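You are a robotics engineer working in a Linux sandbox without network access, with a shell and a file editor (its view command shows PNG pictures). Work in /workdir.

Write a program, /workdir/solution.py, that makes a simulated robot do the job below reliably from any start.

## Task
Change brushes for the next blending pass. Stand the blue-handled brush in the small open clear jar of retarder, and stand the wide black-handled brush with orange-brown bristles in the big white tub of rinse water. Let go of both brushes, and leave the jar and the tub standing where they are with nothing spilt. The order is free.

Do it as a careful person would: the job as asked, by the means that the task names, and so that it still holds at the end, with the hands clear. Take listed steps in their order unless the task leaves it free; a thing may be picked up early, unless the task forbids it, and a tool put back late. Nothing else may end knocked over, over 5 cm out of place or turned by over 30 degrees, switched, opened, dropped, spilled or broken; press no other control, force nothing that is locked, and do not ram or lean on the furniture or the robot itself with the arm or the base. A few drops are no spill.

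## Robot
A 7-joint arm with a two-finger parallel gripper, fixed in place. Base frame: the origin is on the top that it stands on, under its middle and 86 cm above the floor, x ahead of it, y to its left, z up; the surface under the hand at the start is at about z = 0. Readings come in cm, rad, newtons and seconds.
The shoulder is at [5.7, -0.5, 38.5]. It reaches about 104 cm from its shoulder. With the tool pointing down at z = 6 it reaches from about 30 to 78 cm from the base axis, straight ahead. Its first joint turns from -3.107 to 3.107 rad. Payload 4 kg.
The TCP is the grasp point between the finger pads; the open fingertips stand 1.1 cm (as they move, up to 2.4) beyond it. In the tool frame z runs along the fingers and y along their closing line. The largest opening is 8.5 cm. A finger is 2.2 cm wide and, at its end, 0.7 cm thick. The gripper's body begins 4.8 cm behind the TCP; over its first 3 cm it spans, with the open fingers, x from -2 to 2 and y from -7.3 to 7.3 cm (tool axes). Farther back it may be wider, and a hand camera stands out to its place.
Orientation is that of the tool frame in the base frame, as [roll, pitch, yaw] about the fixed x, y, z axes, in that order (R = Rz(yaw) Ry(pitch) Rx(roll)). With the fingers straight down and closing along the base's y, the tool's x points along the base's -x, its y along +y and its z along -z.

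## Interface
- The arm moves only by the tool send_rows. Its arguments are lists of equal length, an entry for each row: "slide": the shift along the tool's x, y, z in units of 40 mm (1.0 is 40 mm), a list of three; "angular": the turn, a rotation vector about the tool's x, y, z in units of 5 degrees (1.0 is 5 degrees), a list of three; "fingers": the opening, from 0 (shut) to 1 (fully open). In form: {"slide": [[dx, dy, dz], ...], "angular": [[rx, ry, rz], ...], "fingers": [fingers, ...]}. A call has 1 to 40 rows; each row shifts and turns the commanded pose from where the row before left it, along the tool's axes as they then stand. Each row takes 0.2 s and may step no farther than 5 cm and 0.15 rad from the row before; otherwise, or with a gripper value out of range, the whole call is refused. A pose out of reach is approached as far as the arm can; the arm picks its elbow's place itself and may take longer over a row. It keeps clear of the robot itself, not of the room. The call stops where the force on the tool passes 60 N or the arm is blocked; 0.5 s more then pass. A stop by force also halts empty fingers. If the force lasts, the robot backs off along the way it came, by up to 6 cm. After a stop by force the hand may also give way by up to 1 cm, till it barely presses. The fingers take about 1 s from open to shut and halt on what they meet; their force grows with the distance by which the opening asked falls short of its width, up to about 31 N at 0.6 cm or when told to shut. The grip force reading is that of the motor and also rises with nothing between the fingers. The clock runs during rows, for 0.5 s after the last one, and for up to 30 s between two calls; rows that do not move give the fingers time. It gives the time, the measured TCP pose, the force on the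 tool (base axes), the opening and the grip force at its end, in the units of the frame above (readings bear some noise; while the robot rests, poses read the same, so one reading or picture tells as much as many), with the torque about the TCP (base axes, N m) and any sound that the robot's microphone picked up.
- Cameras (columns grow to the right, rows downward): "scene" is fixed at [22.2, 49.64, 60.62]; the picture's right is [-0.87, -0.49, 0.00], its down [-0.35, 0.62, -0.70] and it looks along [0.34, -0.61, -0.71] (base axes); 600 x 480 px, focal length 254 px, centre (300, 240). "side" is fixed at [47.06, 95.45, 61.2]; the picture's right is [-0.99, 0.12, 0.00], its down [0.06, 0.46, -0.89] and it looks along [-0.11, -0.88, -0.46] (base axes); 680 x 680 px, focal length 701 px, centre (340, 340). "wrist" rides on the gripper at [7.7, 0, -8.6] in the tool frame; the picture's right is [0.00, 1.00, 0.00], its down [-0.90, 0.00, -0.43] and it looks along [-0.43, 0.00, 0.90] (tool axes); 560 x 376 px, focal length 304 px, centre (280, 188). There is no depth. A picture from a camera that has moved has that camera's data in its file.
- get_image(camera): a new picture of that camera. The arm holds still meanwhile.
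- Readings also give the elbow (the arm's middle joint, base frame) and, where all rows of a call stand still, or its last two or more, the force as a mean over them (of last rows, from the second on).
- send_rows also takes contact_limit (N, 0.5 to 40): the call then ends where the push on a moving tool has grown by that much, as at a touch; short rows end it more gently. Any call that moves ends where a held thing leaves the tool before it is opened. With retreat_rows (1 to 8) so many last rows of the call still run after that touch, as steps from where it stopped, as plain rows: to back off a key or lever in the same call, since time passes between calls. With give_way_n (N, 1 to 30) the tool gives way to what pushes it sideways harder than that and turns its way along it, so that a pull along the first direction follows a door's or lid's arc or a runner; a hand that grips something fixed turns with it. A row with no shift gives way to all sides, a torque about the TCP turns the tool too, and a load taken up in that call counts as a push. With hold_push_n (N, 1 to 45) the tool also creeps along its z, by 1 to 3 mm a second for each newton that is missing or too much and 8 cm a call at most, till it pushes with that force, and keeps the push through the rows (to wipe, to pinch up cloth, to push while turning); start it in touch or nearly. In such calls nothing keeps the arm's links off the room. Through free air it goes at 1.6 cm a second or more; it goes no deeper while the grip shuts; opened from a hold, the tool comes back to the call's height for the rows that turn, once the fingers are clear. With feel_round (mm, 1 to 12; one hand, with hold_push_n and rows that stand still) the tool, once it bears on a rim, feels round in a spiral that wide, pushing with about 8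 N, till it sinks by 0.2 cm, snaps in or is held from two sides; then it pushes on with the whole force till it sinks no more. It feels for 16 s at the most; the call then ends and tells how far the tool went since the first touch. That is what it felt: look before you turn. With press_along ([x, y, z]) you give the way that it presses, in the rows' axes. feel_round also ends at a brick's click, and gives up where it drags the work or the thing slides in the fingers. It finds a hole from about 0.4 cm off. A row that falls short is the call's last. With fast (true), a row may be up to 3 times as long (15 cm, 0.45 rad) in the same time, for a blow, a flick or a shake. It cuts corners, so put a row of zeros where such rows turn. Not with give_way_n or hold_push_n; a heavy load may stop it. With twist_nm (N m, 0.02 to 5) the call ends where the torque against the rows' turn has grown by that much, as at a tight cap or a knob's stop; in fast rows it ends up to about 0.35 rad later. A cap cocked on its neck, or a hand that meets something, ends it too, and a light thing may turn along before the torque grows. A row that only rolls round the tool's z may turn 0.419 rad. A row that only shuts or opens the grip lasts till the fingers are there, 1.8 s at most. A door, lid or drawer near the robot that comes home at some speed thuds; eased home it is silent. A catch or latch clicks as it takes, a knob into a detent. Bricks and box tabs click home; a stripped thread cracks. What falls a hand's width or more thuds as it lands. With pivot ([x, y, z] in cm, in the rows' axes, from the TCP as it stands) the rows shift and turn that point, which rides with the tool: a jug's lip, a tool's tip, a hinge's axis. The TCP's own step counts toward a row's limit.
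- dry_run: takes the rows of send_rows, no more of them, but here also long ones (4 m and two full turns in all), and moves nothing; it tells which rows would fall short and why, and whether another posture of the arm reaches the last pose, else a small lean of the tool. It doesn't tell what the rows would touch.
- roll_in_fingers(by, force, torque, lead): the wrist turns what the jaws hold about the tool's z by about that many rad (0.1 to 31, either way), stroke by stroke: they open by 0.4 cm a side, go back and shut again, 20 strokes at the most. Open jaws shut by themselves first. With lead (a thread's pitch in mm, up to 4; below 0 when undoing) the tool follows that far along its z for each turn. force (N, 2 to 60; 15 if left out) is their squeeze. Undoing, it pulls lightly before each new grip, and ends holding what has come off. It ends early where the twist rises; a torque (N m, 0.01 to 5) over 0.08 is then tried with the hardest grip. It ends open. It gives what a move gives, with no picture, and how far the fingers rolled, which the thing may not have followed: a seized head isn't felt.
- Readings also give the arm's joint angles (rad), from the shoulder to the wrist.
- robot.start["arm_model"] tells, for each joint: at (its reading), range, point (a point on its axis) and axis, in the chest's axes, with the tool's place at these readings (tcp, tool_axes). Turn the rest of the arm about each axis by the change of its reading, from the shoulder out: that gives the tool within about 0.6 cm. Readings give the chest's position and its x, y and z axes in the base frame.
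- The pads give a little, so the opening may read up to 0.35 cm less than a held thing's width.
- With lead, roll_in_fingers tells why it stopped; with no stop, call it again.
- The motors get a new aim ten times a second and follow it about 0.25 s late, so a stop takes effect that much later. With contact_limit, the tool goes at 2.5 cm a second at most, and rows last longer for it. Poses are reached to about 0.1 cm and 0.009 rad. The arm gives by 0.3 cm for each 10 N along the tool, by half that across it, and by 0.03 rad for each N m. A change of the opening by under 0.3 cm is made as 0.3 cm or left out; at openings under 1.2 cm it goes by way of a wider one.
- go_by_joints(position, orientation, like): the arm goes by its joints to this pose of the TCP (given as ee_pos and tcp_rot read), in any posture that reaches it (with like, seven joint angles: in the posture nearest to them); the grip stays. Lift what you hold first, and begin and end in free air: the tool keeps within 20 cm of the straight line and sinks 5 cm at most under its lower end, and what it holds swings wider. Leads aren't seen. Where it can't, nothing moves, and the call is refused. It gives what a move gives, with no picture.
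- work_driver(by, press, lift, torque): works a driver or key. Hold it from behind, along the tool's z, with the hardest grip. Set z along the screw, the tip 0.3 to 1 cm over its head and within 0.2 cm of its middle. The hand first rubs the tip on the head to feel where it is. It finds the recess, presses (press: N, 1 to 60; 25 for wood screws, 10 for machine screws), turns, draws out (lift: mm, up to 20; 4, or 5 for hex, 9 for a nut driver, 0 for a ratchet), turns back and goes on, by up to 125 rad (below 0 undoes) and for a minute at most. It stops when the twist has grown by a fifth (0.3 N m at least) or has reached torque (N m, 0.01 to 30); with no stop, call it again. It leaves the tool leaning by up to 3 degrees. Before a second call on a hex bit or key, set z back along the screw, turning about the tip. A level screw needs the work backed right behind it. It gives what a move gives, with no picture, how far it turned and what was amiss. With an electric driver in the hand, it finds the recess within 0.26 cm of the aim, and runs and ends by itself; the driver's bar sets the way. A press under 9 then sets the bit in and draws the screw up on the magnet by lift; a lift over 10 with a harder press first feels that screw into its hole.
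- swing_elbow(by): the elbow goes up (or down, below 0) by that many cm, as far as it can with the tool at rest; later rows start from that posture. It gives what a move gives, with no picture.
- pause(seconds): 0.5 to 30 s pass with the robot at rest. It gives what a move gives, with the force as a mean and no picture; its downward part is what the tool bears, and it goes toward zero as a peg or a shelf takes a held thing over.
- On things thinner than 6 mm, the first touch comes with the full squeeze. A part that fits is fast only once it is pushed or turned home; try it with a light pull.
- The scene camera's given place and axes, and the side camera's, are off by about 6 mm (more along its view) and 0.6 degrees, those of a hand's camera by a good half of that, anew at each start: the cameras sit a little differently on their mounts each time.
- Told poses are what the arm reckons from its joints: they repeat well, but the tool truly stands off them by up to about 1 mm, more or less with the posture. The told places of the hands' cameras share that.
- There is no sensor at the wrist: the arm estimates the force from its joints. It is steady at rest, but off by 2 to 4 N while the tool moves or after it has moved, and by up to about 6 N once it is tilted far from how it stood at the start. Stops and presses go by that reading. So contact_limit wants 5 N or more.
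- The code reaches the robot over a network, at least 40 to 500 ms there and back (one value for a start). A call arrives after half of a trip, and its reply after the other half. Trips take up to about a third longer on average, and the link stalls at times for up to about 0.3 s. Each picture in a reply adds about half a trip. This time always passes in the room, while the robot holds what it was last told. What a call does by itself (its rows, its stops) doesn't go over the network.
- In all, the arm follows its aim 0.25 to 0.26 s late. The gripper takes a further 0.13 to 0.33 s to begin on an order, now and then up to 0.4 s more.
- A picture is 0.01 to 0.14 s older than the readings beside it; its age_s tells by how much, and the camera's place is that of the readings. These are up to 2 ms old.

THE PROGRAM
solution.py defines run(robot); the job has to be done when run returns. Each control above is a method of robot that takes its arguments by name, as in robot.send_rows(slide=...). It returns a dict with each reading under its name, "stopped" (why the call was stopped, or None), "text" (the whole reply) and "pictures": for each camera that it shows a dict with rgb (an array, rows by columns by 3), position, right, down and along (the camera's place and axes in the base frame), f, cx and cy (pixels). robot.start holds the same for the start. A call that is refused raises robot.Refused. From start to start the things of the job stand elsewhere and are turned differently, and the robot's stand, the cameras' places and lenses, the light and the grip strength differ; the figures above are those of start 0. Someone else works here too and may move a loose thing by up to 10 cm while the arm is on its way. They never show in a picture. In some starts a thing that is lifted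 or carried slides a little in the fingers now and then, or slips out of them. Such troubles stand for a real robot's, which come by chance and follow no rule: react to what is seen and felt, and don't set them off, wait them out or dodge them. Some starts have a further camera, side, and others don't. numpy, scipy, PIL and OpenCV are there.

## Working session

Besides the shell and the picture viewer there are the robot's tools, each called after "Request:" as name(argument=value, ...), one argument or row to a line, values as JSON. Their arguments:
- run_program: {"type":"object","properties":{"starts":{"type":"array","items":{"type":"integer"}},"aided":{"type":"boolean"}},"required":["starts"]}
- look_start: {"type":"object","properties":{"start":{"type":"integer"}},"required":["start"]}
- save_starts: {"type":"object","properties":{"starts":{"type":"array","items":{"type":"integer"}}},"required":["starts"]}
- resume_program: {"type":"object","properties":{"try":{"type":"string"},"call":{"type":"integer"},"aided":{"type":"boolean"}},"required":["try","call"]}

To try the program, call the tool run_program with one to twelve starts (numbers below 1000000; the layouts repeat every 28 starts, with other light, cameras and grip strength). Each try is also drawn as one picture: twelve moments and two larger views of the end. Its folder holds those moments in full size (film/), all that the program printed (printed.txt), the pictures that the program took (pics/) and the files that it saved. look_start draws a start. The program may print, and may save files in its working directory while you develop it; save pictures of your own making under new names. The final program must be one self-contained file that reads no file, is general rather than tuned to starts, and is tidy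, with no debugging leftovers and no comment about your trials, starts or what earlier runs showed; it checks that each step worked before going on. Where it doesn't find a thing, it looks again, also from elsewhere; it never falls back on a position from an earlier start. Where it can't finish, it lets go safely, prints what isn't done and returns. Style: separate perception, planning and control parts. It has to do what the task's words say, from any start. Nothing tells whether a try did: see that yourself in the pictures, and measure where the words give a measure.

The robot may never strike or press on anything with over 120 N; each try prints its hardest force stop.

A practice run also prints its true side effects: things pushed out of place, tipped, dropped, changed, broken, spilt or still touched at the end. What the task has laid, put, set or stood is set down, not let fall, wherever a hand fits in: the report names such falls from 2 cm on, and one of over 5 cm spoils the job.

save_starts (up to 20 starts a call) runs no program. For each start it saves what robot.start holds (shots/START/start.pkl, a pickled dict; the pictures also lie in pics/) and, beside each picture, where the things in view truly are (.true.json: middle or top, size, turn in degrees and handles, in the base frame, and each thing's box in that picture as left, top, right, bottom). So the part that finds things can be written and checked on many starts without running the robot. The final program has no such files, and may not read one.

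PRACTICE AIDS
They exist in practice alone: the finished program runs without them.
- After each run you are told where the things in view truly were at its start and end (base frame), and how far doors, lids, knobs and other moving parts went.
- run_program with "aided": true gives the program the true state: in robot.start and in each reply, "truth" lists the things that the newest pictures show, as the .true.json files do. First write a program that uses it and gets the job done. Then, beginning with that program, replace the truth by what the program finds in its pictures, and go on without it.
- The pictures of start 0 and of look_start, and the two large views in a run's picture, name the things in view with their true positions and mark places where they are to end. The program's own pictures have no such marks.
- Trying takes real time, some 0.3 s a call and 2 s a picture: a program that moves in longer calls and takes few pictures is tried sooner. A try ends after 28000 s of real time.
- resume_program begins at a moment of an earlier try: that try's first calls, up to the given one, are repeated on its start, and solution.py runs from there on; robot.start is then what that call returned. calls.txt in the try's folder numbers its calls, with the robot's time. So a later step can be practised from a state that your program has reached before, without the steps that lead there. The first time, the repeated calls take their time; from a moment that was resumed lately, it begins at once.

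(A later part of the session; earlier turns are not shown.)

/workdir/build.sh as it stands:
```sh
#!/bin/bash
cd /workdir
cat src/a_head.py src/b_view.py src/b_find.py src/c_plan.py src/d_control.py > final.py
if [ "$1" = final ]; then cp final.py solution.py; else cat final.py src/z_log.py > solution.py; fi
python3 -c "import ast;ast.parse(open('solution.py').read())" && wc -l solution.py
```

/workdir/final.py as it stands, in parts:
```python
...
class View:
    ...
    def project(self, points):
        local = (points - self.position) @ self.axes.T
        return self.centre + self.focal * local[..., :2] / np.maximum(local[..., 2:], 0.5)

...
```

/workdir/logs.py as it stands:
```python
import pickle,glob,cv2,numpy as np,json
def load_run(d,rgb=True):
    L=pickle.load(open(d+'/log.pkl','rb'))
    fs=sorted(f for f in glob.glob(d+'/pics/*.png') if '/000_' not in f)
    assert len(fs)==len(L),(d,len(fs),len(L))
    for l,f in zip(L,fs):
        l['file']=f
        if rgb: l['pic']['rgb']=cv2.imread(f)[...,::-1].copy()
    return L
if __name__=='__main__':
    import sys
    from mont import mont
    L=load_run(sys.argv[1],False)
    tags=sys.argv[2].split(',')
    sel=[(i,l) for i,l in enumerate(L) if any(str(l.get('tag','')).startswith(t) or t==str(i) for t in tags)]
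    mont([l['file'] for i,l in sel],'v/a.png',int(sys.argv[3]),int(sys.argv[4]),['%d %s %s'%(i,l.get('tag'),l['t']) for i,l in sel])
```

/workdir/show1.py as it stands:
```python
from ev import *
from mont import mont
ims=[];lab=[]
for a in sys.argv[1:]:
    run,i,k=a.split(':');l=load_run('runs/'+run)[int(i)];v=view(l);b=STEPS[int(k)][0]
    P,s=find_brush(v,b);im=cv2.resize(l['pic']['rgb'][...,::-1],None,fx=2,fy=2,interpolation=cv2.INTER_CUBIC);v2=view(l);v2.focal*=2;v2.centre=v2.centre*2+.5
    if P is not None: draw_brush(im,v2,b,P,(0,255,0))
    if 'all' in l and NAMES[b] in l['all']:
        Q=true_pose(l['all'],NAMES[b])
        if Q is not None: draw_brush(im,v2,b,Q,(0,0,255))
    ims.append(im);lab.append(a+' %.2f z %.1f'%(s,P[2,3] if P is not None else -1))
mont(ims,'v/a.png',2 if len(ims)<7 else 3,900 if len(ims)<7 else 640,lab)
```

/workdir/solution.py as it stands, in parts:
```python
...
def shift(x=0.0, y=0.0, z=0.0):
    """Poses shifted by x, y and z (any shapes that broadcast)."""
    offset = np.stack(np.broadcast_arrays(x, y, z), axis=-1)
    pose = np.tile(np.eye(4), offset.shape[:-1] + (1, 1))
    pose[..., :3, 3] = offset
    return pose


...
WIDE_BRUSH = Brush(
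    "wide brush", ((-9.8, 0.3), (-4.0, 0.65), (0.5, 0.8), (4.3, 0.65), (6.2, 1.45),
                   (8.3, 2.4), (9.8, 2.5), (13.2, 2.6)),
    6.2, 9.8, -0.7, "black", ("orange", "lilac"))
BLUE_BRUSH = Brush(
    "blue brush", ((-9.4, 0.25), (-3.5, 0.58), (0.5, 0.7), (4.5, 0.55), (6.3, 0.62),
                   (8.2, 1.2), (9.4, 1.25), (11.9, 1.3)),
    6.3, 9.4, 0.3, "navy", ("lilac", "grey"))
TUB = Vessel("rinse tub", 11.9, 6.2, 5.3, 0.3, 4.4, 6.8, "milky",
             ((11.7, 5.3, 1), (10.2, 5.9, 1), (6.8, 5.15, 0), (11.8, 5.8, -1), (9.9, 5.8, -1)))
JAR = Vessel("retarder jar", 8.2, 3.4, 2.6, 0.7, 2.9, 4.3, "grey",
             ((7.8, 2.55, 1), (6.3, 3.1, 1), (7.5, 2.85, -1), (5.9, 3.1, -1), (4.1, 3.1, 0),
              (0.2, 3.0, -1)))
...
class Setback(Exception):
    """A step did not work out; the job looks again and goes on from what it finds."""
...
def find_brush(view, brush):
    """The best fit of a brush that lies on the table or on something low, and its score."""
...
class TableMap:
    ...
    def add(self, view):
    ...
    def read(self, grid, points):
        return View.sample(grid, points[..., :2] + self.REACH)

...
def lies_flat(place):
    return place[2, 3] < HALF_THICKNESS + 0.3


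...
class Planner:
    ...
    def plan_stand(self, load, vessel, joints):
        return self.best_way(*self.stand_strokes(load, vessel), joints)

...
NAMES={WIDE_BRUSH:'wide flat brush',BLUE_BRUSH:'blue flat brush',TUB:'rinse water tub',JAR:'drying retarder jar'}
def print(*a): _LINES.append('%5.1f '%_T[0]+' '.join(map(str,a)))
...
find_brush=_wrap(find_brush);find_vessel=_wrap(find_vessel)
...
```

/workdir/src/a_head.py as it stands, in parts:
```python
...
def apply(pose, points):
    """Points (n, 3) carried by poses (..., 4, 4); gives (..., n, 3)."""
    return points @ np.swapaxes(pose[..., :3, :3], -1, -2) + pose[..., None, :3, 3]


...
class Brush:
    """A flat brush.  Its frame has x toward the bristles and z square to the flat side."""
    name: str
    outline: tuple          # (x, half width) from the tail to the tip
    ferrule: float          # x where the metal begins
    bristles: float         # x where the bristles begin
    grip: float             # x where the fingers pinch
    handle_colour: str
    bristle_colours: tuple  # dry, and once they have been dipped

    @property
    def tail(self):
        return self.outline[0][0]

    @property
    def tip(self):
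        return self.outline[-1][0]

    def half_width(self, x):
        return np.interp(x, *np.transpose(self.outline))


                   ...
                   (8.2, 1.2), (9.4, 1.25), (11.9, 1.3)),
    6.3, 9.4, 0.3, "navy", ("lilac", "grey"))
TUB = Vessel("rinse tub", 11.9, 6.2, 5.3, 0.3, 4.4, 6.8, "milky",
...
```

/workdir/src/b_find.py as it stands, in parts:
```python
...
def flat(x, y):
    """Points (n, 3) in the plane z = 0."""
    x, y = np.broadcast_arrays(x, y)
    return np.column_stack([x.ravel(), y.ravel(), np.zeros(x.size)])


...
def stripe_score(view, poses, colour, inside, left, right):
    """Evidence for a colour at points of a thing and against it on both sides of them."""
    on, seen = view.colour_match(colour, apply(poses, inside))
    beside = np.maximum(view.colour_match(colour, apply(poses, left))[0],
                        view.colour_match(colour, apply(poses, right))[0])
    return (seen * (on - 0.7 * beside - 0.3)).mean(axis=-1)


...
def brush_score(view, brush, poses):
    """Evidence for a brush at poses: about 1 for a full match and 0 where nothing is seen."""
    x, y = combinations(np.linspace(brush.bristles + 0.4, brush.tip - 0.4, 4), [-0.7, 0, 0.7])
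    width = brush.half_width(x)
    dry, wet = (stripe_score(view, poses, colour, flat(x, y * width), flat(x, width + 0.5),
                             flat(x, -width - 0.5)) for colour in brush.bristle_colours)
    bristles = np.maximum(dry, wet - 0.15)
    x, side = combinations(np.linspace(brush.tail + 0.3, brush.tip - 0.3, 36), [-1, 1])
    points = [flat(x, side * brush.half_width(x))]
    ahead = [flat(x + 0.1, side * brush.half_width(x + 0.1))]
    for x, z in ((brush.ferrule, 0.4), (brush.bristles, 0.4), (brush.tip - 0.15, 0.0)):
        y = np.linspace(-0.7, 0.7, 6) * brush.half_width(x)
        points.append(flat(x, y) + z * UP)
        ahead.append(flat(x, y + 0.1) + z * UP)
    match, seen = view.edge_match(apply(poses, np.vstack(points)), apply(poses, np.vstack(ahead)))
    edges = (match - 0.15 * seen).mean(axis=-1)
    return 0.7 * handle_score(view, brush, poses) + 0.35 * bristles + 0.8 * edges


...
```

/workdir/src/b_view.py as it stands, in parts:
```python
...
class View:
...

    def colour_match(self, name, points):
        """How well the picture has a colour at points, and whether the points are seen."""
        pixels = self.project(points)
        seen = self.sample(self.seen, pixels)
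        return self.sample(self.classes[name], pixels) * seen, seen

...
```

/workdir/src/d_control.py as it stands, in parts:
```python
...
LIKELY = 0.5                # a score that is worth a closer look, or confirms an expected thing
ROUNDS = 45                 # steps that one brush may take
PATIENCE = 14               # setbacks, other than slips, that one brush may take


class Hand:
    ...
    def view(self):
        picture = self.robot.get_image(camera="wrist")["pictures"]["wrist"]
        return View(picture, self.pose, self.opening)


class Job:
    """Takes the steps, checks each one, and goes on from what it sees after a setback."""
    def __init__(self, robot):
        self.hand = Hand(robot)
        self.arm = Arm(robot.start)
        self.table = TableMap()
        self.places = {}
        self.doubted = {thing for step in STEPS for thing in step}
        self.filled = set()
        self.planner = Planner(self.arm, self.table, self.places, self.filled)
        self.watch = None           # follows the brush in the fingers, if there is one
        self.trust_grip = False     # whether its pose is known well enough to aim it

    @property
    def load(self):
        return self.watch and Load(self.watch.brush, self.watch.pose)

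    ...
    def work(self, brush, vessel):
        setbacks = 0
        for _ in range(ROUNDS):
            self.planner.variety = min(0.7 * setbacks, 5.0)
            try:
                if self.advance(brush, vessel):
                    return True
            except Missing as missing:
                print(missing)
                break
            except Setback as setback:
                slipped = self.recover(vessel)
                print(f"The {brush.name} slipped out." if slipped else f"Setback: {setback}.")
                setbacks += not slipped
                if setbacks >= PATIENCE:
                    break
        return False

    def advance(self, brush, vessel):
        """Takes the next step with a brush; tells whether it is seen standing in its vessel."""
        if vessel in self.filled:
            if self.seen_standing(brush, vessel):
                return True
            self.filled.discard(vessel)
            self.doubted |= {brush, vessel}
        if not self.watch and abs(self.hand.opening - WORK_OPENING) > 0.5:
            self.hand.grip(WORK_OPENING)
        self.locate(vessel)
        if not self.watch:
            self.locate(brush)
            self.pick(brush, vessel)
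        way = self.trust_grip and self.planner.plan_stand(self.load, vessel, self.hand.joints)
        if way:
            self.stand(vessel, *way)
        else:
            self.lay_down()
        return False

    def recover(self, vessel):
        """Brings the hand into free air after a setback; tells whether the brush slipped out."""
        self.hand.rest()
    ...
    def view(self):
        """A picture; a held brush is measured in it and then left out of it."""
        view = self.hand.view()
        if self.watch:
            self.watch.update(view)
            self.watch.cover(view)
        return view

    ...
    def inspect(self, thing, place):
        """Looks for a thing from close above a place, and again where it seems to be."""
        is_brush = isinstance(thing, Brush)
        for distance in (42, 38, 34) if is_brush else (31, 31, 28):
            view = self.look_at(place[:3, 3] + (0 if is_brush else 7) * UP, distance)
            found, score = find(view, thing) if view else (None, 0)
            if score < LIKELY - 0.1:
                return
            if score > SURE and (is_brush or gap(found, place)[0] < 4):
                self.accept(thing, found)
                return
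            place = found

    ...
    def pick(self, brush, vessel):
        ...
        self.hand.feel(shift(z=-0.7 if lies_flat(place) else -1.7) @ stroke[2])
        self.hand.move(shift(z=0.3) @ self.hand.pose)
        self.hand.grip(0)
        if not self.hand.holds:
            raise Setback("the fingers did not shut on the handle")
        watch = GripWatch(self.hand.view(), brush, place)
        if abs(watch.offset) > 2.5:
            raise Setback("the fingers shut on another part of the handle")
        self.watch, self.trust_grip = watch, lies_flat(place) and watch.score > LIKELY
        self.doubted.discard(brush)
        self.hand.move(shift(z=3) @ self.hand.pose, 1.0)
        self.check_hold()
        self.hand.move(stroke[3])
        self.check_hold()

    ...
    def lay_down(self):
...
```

```bash
cd /workdir && python3 - <<'E'
def sub(f,a,b,n=1):
    s=open(f).read();assert s.count(a)==n,(f,a,s.count(a));open(f,'w').write(s.replace(a,b))
C='src/d_control.py'
sub(C,"""ROUNDS = 45                 # steps that one brush may take
PATIENCE = 14               # setbacks, other than slips, that one brush may take
""","""FAINT = 0.4                 # a score under which a picture tells nothing
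ROUNDS = 45                 # steps that one brush may take
PATIENCE = 15               # detours that one brush may take
""")
sub(C,"LIKELY - 0.1","FAINT",2)
sub(C,"lies_flat(place) and watch.score > LIKELY","lies_flat(place) and watch.score > FAINT")
sub(C,"""known well enough to aim it
""","""known well enough to aim it
        self.detours = 0            # times it was laid down, and setbacks other than slips
""")
sub(C,"""        setbacks = 0
        for _ in range(ROUNDS):
            self.planner.variety = min(0.7 * setbacks, 5.0)
            try:
""","""        self.detours = 0
        for _ in range(ROUNDS):
            if self.detours >= PATIENCE:
                break
            self.planner.variety = np.clip(0.7 * (self.detours - 1), 0, 5)
            try:
""")
sub(C,"""                setbacks += not slipped
                if setbacks >= PATIENCE:
                    break
""","""                self.detours += not slipped
""")
sub(C,"""        else:
            self.lay_down()
        return False
""","""        else:
            self.lay_down()
            self.detours += 1
        return False
""")
E
./build.sh
cat > e6.py <<'E'
import sys
from multiprocessing import Pool
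exec(open('e4.py').read().split('def one')[0])
def one(d):
    L=pickle.load(open(d+'/log.pkl','rb'));out=[]
    for i,e in enumerate(L):
        if e['tag'] not in('search','inspect','seen_standing') or e['load']: continue
        v=load(d,i,L)
        for b in (WIDE_BRUSH,BLUE_BRUSH):
            P,s=find_brush(v,b);t=L[i]['all'].get(NAMES[b])
            if P is None: continue
            up=bool(t) and t['centre'][2]>5
            ok=bool(t) and np.linalg.norm(P[:2,3]-t['centre'][:2])<3 and not up
            out.append((b.name,ok,round(float(s),2),up,d[5:],i))
    return out
if __name__=='__main__':
    with Pool(2) as p: R=sum(p.map(one,sorted(glob.glob(sys.argv[1]))),[])
    for n in('wide brush','blue brush'):
        for up in (False,True):
            f=sorted([r for r in R if r[0]==n and not r[1] and r[3]==up],key=lambda r:-r[2]);print(n,'standing' if up else 'false',len(f),[(r[2],r[4],r[5]) for r in f[:4]])
E
time python3 e6.py 'runs/009*'; python3 logs.py runs/012_start23 13,15,25,28,30 5 260
cat > src/z_fault.py <<'E'

_done=set();_pick=Job.pick;_stand=Job.stand
def _p(s,b,v):
    _pick(s,b,v)
    if v is TUB and v not in _done and s.planner.plan_stand(s.load,v,s.hand.joints):
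        _done.add(v);s.places[v]=shift(60,30);print('FAULT vessel belief moved far')
def _s(s,v,*a):
    if v is JAR: raise Setback('FAULT')
    _stand(s,v,*a)
Job.pick=_p;Job.stand=_s
E
cat src/z_fault.py >> solution.py
```

```text
1514 solution.py
wide brush false 36 [(0.39, '009_start22', 2), (0.35, '009_start18', 5), (0.35, '009_start24', 5), (0.3, '009_start17', 4)]
wide brush standing 30 [(0.62, '009_start22', 13), (0.59, '009_start21', 20), (0.56, '009_start18', 17), (0.54, '009_start17', 13)]
blue brush false 56 [(0.68, '009_start25', 5), (0.63, '009_start26', 17), (0.58, '009_start21', 20), (0.54, '009_start24', 5)]
blue brush standing 11 [(1.0, '009_start23', 20), (0.87, '009_start17', 20), (0.79, '009_start26', 29), (0.73, '009_start27', 32)]
real	0m50.398s
user	1m34.221s
sys	0m3.274s
```

View /workdir/v/a.png

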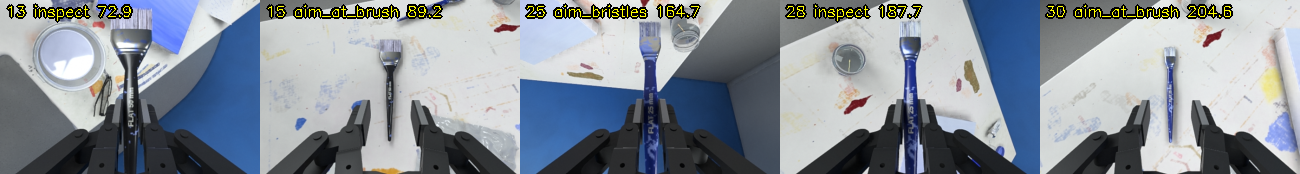

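Request:
run_program(
  starts=[17,23],
  aided=true,
)

```text
start 17: the program ran to its end; ended at 180 s after 100 calls; force stops 0; side effects: none; picture: runs/013_start17/film.png
truly, at the start (base frame, cm): blue flat brush middle [39.6, 36.1, 0.6], turned 113.0 degrees; drying retarder jar middle [74.9, 60.3, 4.1], turned -70.0 degrees; wide flat brush middle [25.2, 21.2, 0.6], turned -81.0 degrees; rinse water tub middle [73.3, -13.7, 5.9], turned 135.0 degrees; mist bottle button middle [72.3, -0.4, 9.7], slid to -0.0 (shut 0.0, open 0.6); mist bottle pump head middle [72.3, -0.4, 4.7], turned 115.0 degrees; cobalt blue paint tube middle [46.0, 2.3, 1.1], turned -117.0 degrees; cobalt blue tube cap middle [42.7, -3.3, 2.0], turned -117.0 degrees; mist bottle middle [72.3, -0.4, 3.7], turned 115.0 degrees; black canvas label middle [70.8, 10.5, 0.1], its own corners [[78.0, 15.9, 0.8], [61.7, 11.3, 0.0], [63.4, 5.1, 0.0], [79.8, 9.8, 0.9]], 100% lying open; clear plastic wrapper middle [69.4, 20.3, 1.1], its own corners [[76.5, 28.5, 0.0], [59.1, 23.6, 0.3], [62.4, 12.0, 0.0], [79.5, 16.6, 0.0]], 87% lying open; primary yellow paint tube middle [33.8, -8.3, 1.1], turned -123.0 degrees; wide flat brush bristles middle [27.1, 9.9, 0.6], turned to 0.6 degrees (shut 0.0, open 55.0); striped study canvas middle [41.7, -18.4, 0.9], turned -129.0 degrees; primary yellow tube cap middle [29.9, -13.4, 2.0], turned -123.0 degrees; primary red paint tube middle [26.8, -5.5, 1.1], turned -135.0 degrees
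truly, at the end (base frame, cm): blue flat brush middle [50.0, 28.8, 0.6], turned 106.0 degrees; drying retarder jar middle [74.9, 60.3, 4.1], turned -70.0 degrees; wide flat brush middle [76.9, -15.9, 11.6], turned 148.0 degrees; rinse water tub middle [73.3, -13.7, 5.9], turned 135.0 degrees; clear plastic wrapper middle [69.4, 20.3, 1.1], its own corners [[76.5, 28.5, 0.0], [59.1, 23.6, 0.3], [62.4, 12.0, 0.0], [79.5, 16.6, 0.0]], 87% lying open; blue flat brush bristles middle [47.0, 38.9, 0.4], turned to 0.4 degrees (shut 0.0, open 55.0); cobalt blue paint tube middle [46.0, 2.3, 1.1], turned -117.0 degrees; black canvas label middle [70.8, 10.5, 0.1], its own corners [[78.0, 15.9, 0.8], [61.7, 11.3, 0.0], [63.4, 5.1, 0.0], [79.8, 9.8, 0.9]], 100% lying open; cobalt blue tube cap middle [42.7, -3.3, 2.0], turned -117.0 degrees; mist bottle button middle [72.3, -0.4, 9.7], slid to -0.0 (shut 0.0, open 0.6); mist bottle pump head middle [72.3, -0.4, 4.7], turned 115.0 degrees; mist bottle middle [72.3, -0.4, 3.7], turned 115.0 degrees; primary yellow paint tube middle [33.8, -8.3, 1.1], turned -123.0 degrees; primary red paint tube middle [26.8, -5.5, 1.1], turned -135.0 degrees; wide flat brush bristles middle [71.2, -12.5, 2.3], turned to -0.1 degrees (shut 0.0, open 55.0); primary yellow tube cap middle [29.9, -13.4, 2.0], turned -123.0 degrees
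truly, parts that move: mist bottle button slides from 0 (shut) to 6 (open) mm: -0 at the start, -0 to -0 on the way, -0 at the end; wide flat brush bristles turns from 0 (shut) to 55 (open) degrees: 0.6 at the start, -14 to 0.6 on the way, -0.1 at the end; glasses left arm turns from 0 (shut) to 77 (open) degrees: -0 at the start, -0 to -0 on the way, -0 at the end; glasses right arm turns from 0 (shut) to 87 (open) degrees: 0 at the start, 0 to 0 on the way, 0 at the end; blue flat brush bristles turns from 0 (shut) to 55 (open) degrees: 0.4 at the start, 0.3 to 0.4 on the way, 0.4 at the end
 55.1 FAULT vessel belief moved far
 64.1 Setback: the rinse tub is not where it was seen.
124.2 The wide brush stands in the rinse tub.
146.9 Setback: FAULT.
148.3 Setback: FAULT.
149.6 Setback: FAULT.
150.9 Setback: FAULT.
152.2 Setback: FAULT.
153.6 Setback: FAULT.
154.9 Setback: FAULT.
156.2 Setback: FAULT.
157.6 Setback: FAULT.
158.9 Setback: FAULT.
160.2 Setback: FAULT.
161.6 Setback: FAULT.
162.9 Setback: FAULT.
164.2 Setback: FAULT.
165.5 Setback: FAULT.
180.1 NOT DONE: the blue brush was not stood in the retarder jar.

start 23: the program ran to its end; ended at 167 s after 97 calls; force stops 0; side effects: none; picture: runs/013_start23/film.png
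truly, at the start (base frame, cm): blue flat brush middle [47.9, 49.2, 0.6], turned 58.0 degrees; drying retarder jar middle [64.1, 64.4, 4.1], turned -147.0 degrees; wide flat brush middle [33.5, 13.8, 0.6], turned 160.0 degrees; rinse water tub middle [76.3, -17.6, 5.9], turned -133.0 degrees; cobalt blue tube cap middle [42.7, -3.3, 2.0], turned -117.0 degrees; cobalt blue paint tube middle [46.0, 2.3, 1.1], turned -117.0 degrees; mist bottle button middle [72.3, -0.4, 9.7], slid to -0.0 (shut 0.0, open 0.6); mist bottle pump head middle [72.3, -0.4, 4.7], turned 115.0 degrees; primary yellow paint tube middle [33.8, -8.3, 1.1], turned -123.0 degrees
truly, at the end (base frame, cm): blue flat brush middle [55.6, 41.5, 0.6], turned 0.0 degrees; drying retarder jar middle [64.1, 64.4, 4.1], turned -147.0 degrees; wide flat brush middle [79.0, -20.7, 11.6], turned 129.0 degrees; rinse water tub middle [76.2, -17.5, 5.9], turned -134.0 degrees; blue flat brush bristles middle [66.1, 41.5, 0.4], turned to 0.4 degrees (shut 0.0, open 55.0); clear plastic wrapper middle [69.4, 20.3, 1.1], its own corners [[76.5, 28.5, 0.0], [59.1, 23.7, 0.3], [62.4, 12.0, 0.0], [79.5, 16.6, 0.0]], 87% lying open; black canvas label middle [70.8, 10.5, 0.1], its own corners [[78.0, 15.9, 0.8], [61.7, 11.3, 0.0], [63.4, 5.1, 0.0], [79.8, 9.8, 0.9]], 100% lying open; cobalt blue paint tube middle [46.0, 2.3, 1.1], turned -117.0 degrees
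truly, parts that move: mist bottle button slides from 0 (shut) to 6 (open) mm: -0 at the start, -0 to -0 on the way, -0 at the end; glasses left arm turns from 0 (shut) to 77 (open) degrees: -0 at the start, -0 to -0 on the way, -0 at the end; glasses right arm turns from 0 (shut) to 87 (open) degrees: 0 at the start, 0 to 0 on the way, 0 at the end; blue flat brush bristles turns from 0 (shut) to 55 (open) degrees: 0.4 at the start, 0.4 to 0.4 on the way, 0.4 at the end; wide flat brush bristles turns from 0 (shut) to 55 (open) degrees: 0.6 at the start, -20.7 to 1.1 on the way, -0.1 at the end
 47.3 FAULT vessel belief moved far
 54.6 Setback: the rinse tub is not where it was seen.
106.6 The wide brush stands in the rinse tub.
129.7 Setback: FAULT.
131.0 Setback: FAULT.
132.3 Setback: FAULT.
133.5 Setback: FAULT.
134.8 Setback: FAULT.
136.0 Setback: FAULT.
137.2 Setback: FAULT.
138.5 Setback: FAULT.
139.7 Setback: FAULT.
141.0 Setback: FAULT.
142.2 Setback: FAULT.
143.5 Setback: FAULT.
144.7 Setback: FAULT.
145.9 Setback: FAULT.
147.2 Setback: FAULT.
166.6 NOT DONE: the blue brush was not stood in the retarder jar.
```

```bash
cd /workdir && python3 - <<'E'
def sub(f,a,b,n=1):
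    s=open(f).read();assert s.count(a)==n,(f,a,s.count(a));open(f,'w').write(s.replace(a,b))
A='src/a_head.py';F='src/b_find.py'
sub(A,'("lilac", "grey")','("lilac",)')
sub(A,"# dry, and once they have been dipped","# dry, and then dipped if that changes them")
sub(F,"""    dry, wet = (stripe_score(view, poses, colour, flat(x, y * width), flat(x, width + 0.5),
                             flat(x, -width - 0.5)) for colour in brush.bristle_colours)
    bristles = np.maximum(dry, wet - 0.15)
""","""    stripe = flat(x, y * width), flat(x, width + 0.5), flat(x, -width - 0.5)
    bristles = np.max([stripe_score(view, poses, colour, *stripe) - 0.15 * rank
                       for rank, colour in enumerate(brush.bristle_colours)], axis=0)
""")
E
./build.sh; time python3 e6.py 'runs/0[01][90]_*'; python3 show1.py 009_start25:5:1 009_start26:17:1 2>&1 | tail -3
```

```text
1514 solution.py
wide brush false 74 [(0.47, '010_start106', 2), (0.39, '009_start22', 2), (0.38, '010_start103', 1), (0.38, '010_start110', 6)]
wide brush standing 60 [(0.62, '009_start22', 13), (0.59, '009_start21', 20), (0.56, '009_start18', 17), (0.55, '010_start101', 16)]
blue brush false 120 [(0.68, '009_start25', 5), (0.63, '009_start26', 17), (0.62, '010_start108', 5), (0.61, '010_start109', 5)]
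blue brush standing 23 [(1.0, '009_start23', 20), (0.93, '010_start107', 36), (0.88, '010_start101', 31), (0.87, '009_start17', 20)]
real	1m56.611s
user	3m22.515s
sys	0m7.404s
```

```bash
cd /workdir && cat > e7.py <<'E'
exec(open('e4.py').read().split('def one')[0])
ims=[]
for d,i in (('009_start25',5),('009_start26',17),('010_start108',5),('010_start109',5)):
    d='runs/'+d;L=pickle.load(open(d+'/log.pkl','rb'));v=load(d,i,L);b=BLUE_BRUSH
    f=sorted(glob.glob(d+'/pics/*wrist.png'));im=cv2.imread(f[len(f)-len(L)+i])
    P,s=find_brush(v,b);x=np.linspace(b.tail,b.tip,20)
    pts=np.vstack([flat(x,b.half_width(x)),flat(x,-b.half_width(x))[::-1]])
    cv2.polylines(im,[v.project(apply(P,pts)).astype(np.int32)],True,(0,0,255),1);ims.append(im);print(s,P[:3,3])
cv2.imwrite('v/a.png',np.vstack([np.hstack(ims[:2]),np.hstack(ims[2:])]))
E
python3 e7.py
```

```text
0.6781755702023344 [ 87.54247994 -66.93402673   0.6       ]
0.6339901311436029 [121.0042497  -39.41485195   0.6       ]
0.6224504956073673 [95.21140116 -5.20024682  0.6       ]
0.6063327300510404 [ 87.284402   -67.16249496   0.6       ]
```

View /workdir/v/a.png

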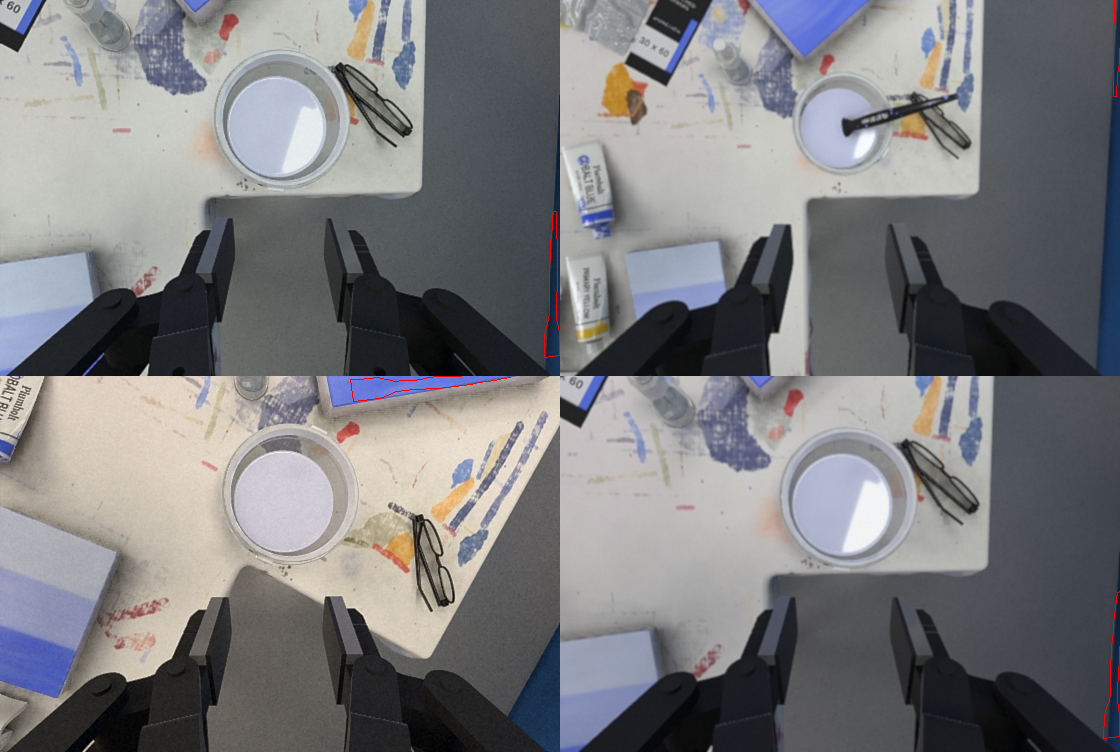

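```bash
cd /workdir && python3 - <<'E'
def sub(f,a,b,n=1):
    s=open(f).read();assert s.count(a)==n,(f,a,s.count(a));open(f,'w').write(s.replace(a,b))
V='src/b_view.py';F='src/b_find.py'
sub(V,'''    def colour_match(self, name, points):
        """How well the picture has a colour at points, and whether the points are seen."""
        pixels = self.project(points)
''','''    def colour_match(self, name, points, extend=False):
        """How well the picture has a colour at points, and whether the points are seen.

        With `extend`, points outside the picture take the colour at its border.
        """
        pixels = self.project(points)
        if extend:
            pixels = np.clip(pixels, 0, np.array(self.seen.shape[::-1]) - 1)
''')
sub(F,"""    beside = np.maximum(view.colour_match(colour, apply(poses, left))[0],
                        view.colour_match(colour, apply(poses, right))[0])
""","""    beside = np.maximum(view.colour_match(colour, apply(poses, left), extend=True)[0],
                        view.colour_match(colour, apply(poses, right), extend=True)[0])
""")
E
./build.sh; time python3 e6.py 'runs/0[01][90]_*'
```

```text
1519 solution.py
wide brush false 77 [(0.47, '010_start106', 2), (0.39, '009_start22', 2), (0.38, '010_start112', 6), (0.35, '009_start24', 5)]
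wide brush standing 60 [(0.62, '009_start22', 13), (0.59, '009_start21', 20), (0.56, '009_start18', 17), (0.55, '010_start101', 16)]
blue brush false 120 [(0.51, '009_start27', 21), (0.49, '010_start101', 16), (0.48, '009_start21', 3), (0.48, '009_start26', 17)]
blue brush standing 23 [(1.0, '009_start23', 20), (0.93, '010_start107', 36), (0.88, '010_start101', 31), (0.87, '009_start17', 20)]
real	1m41.128s
user	3m0.740s
sys	0m6.133s
```

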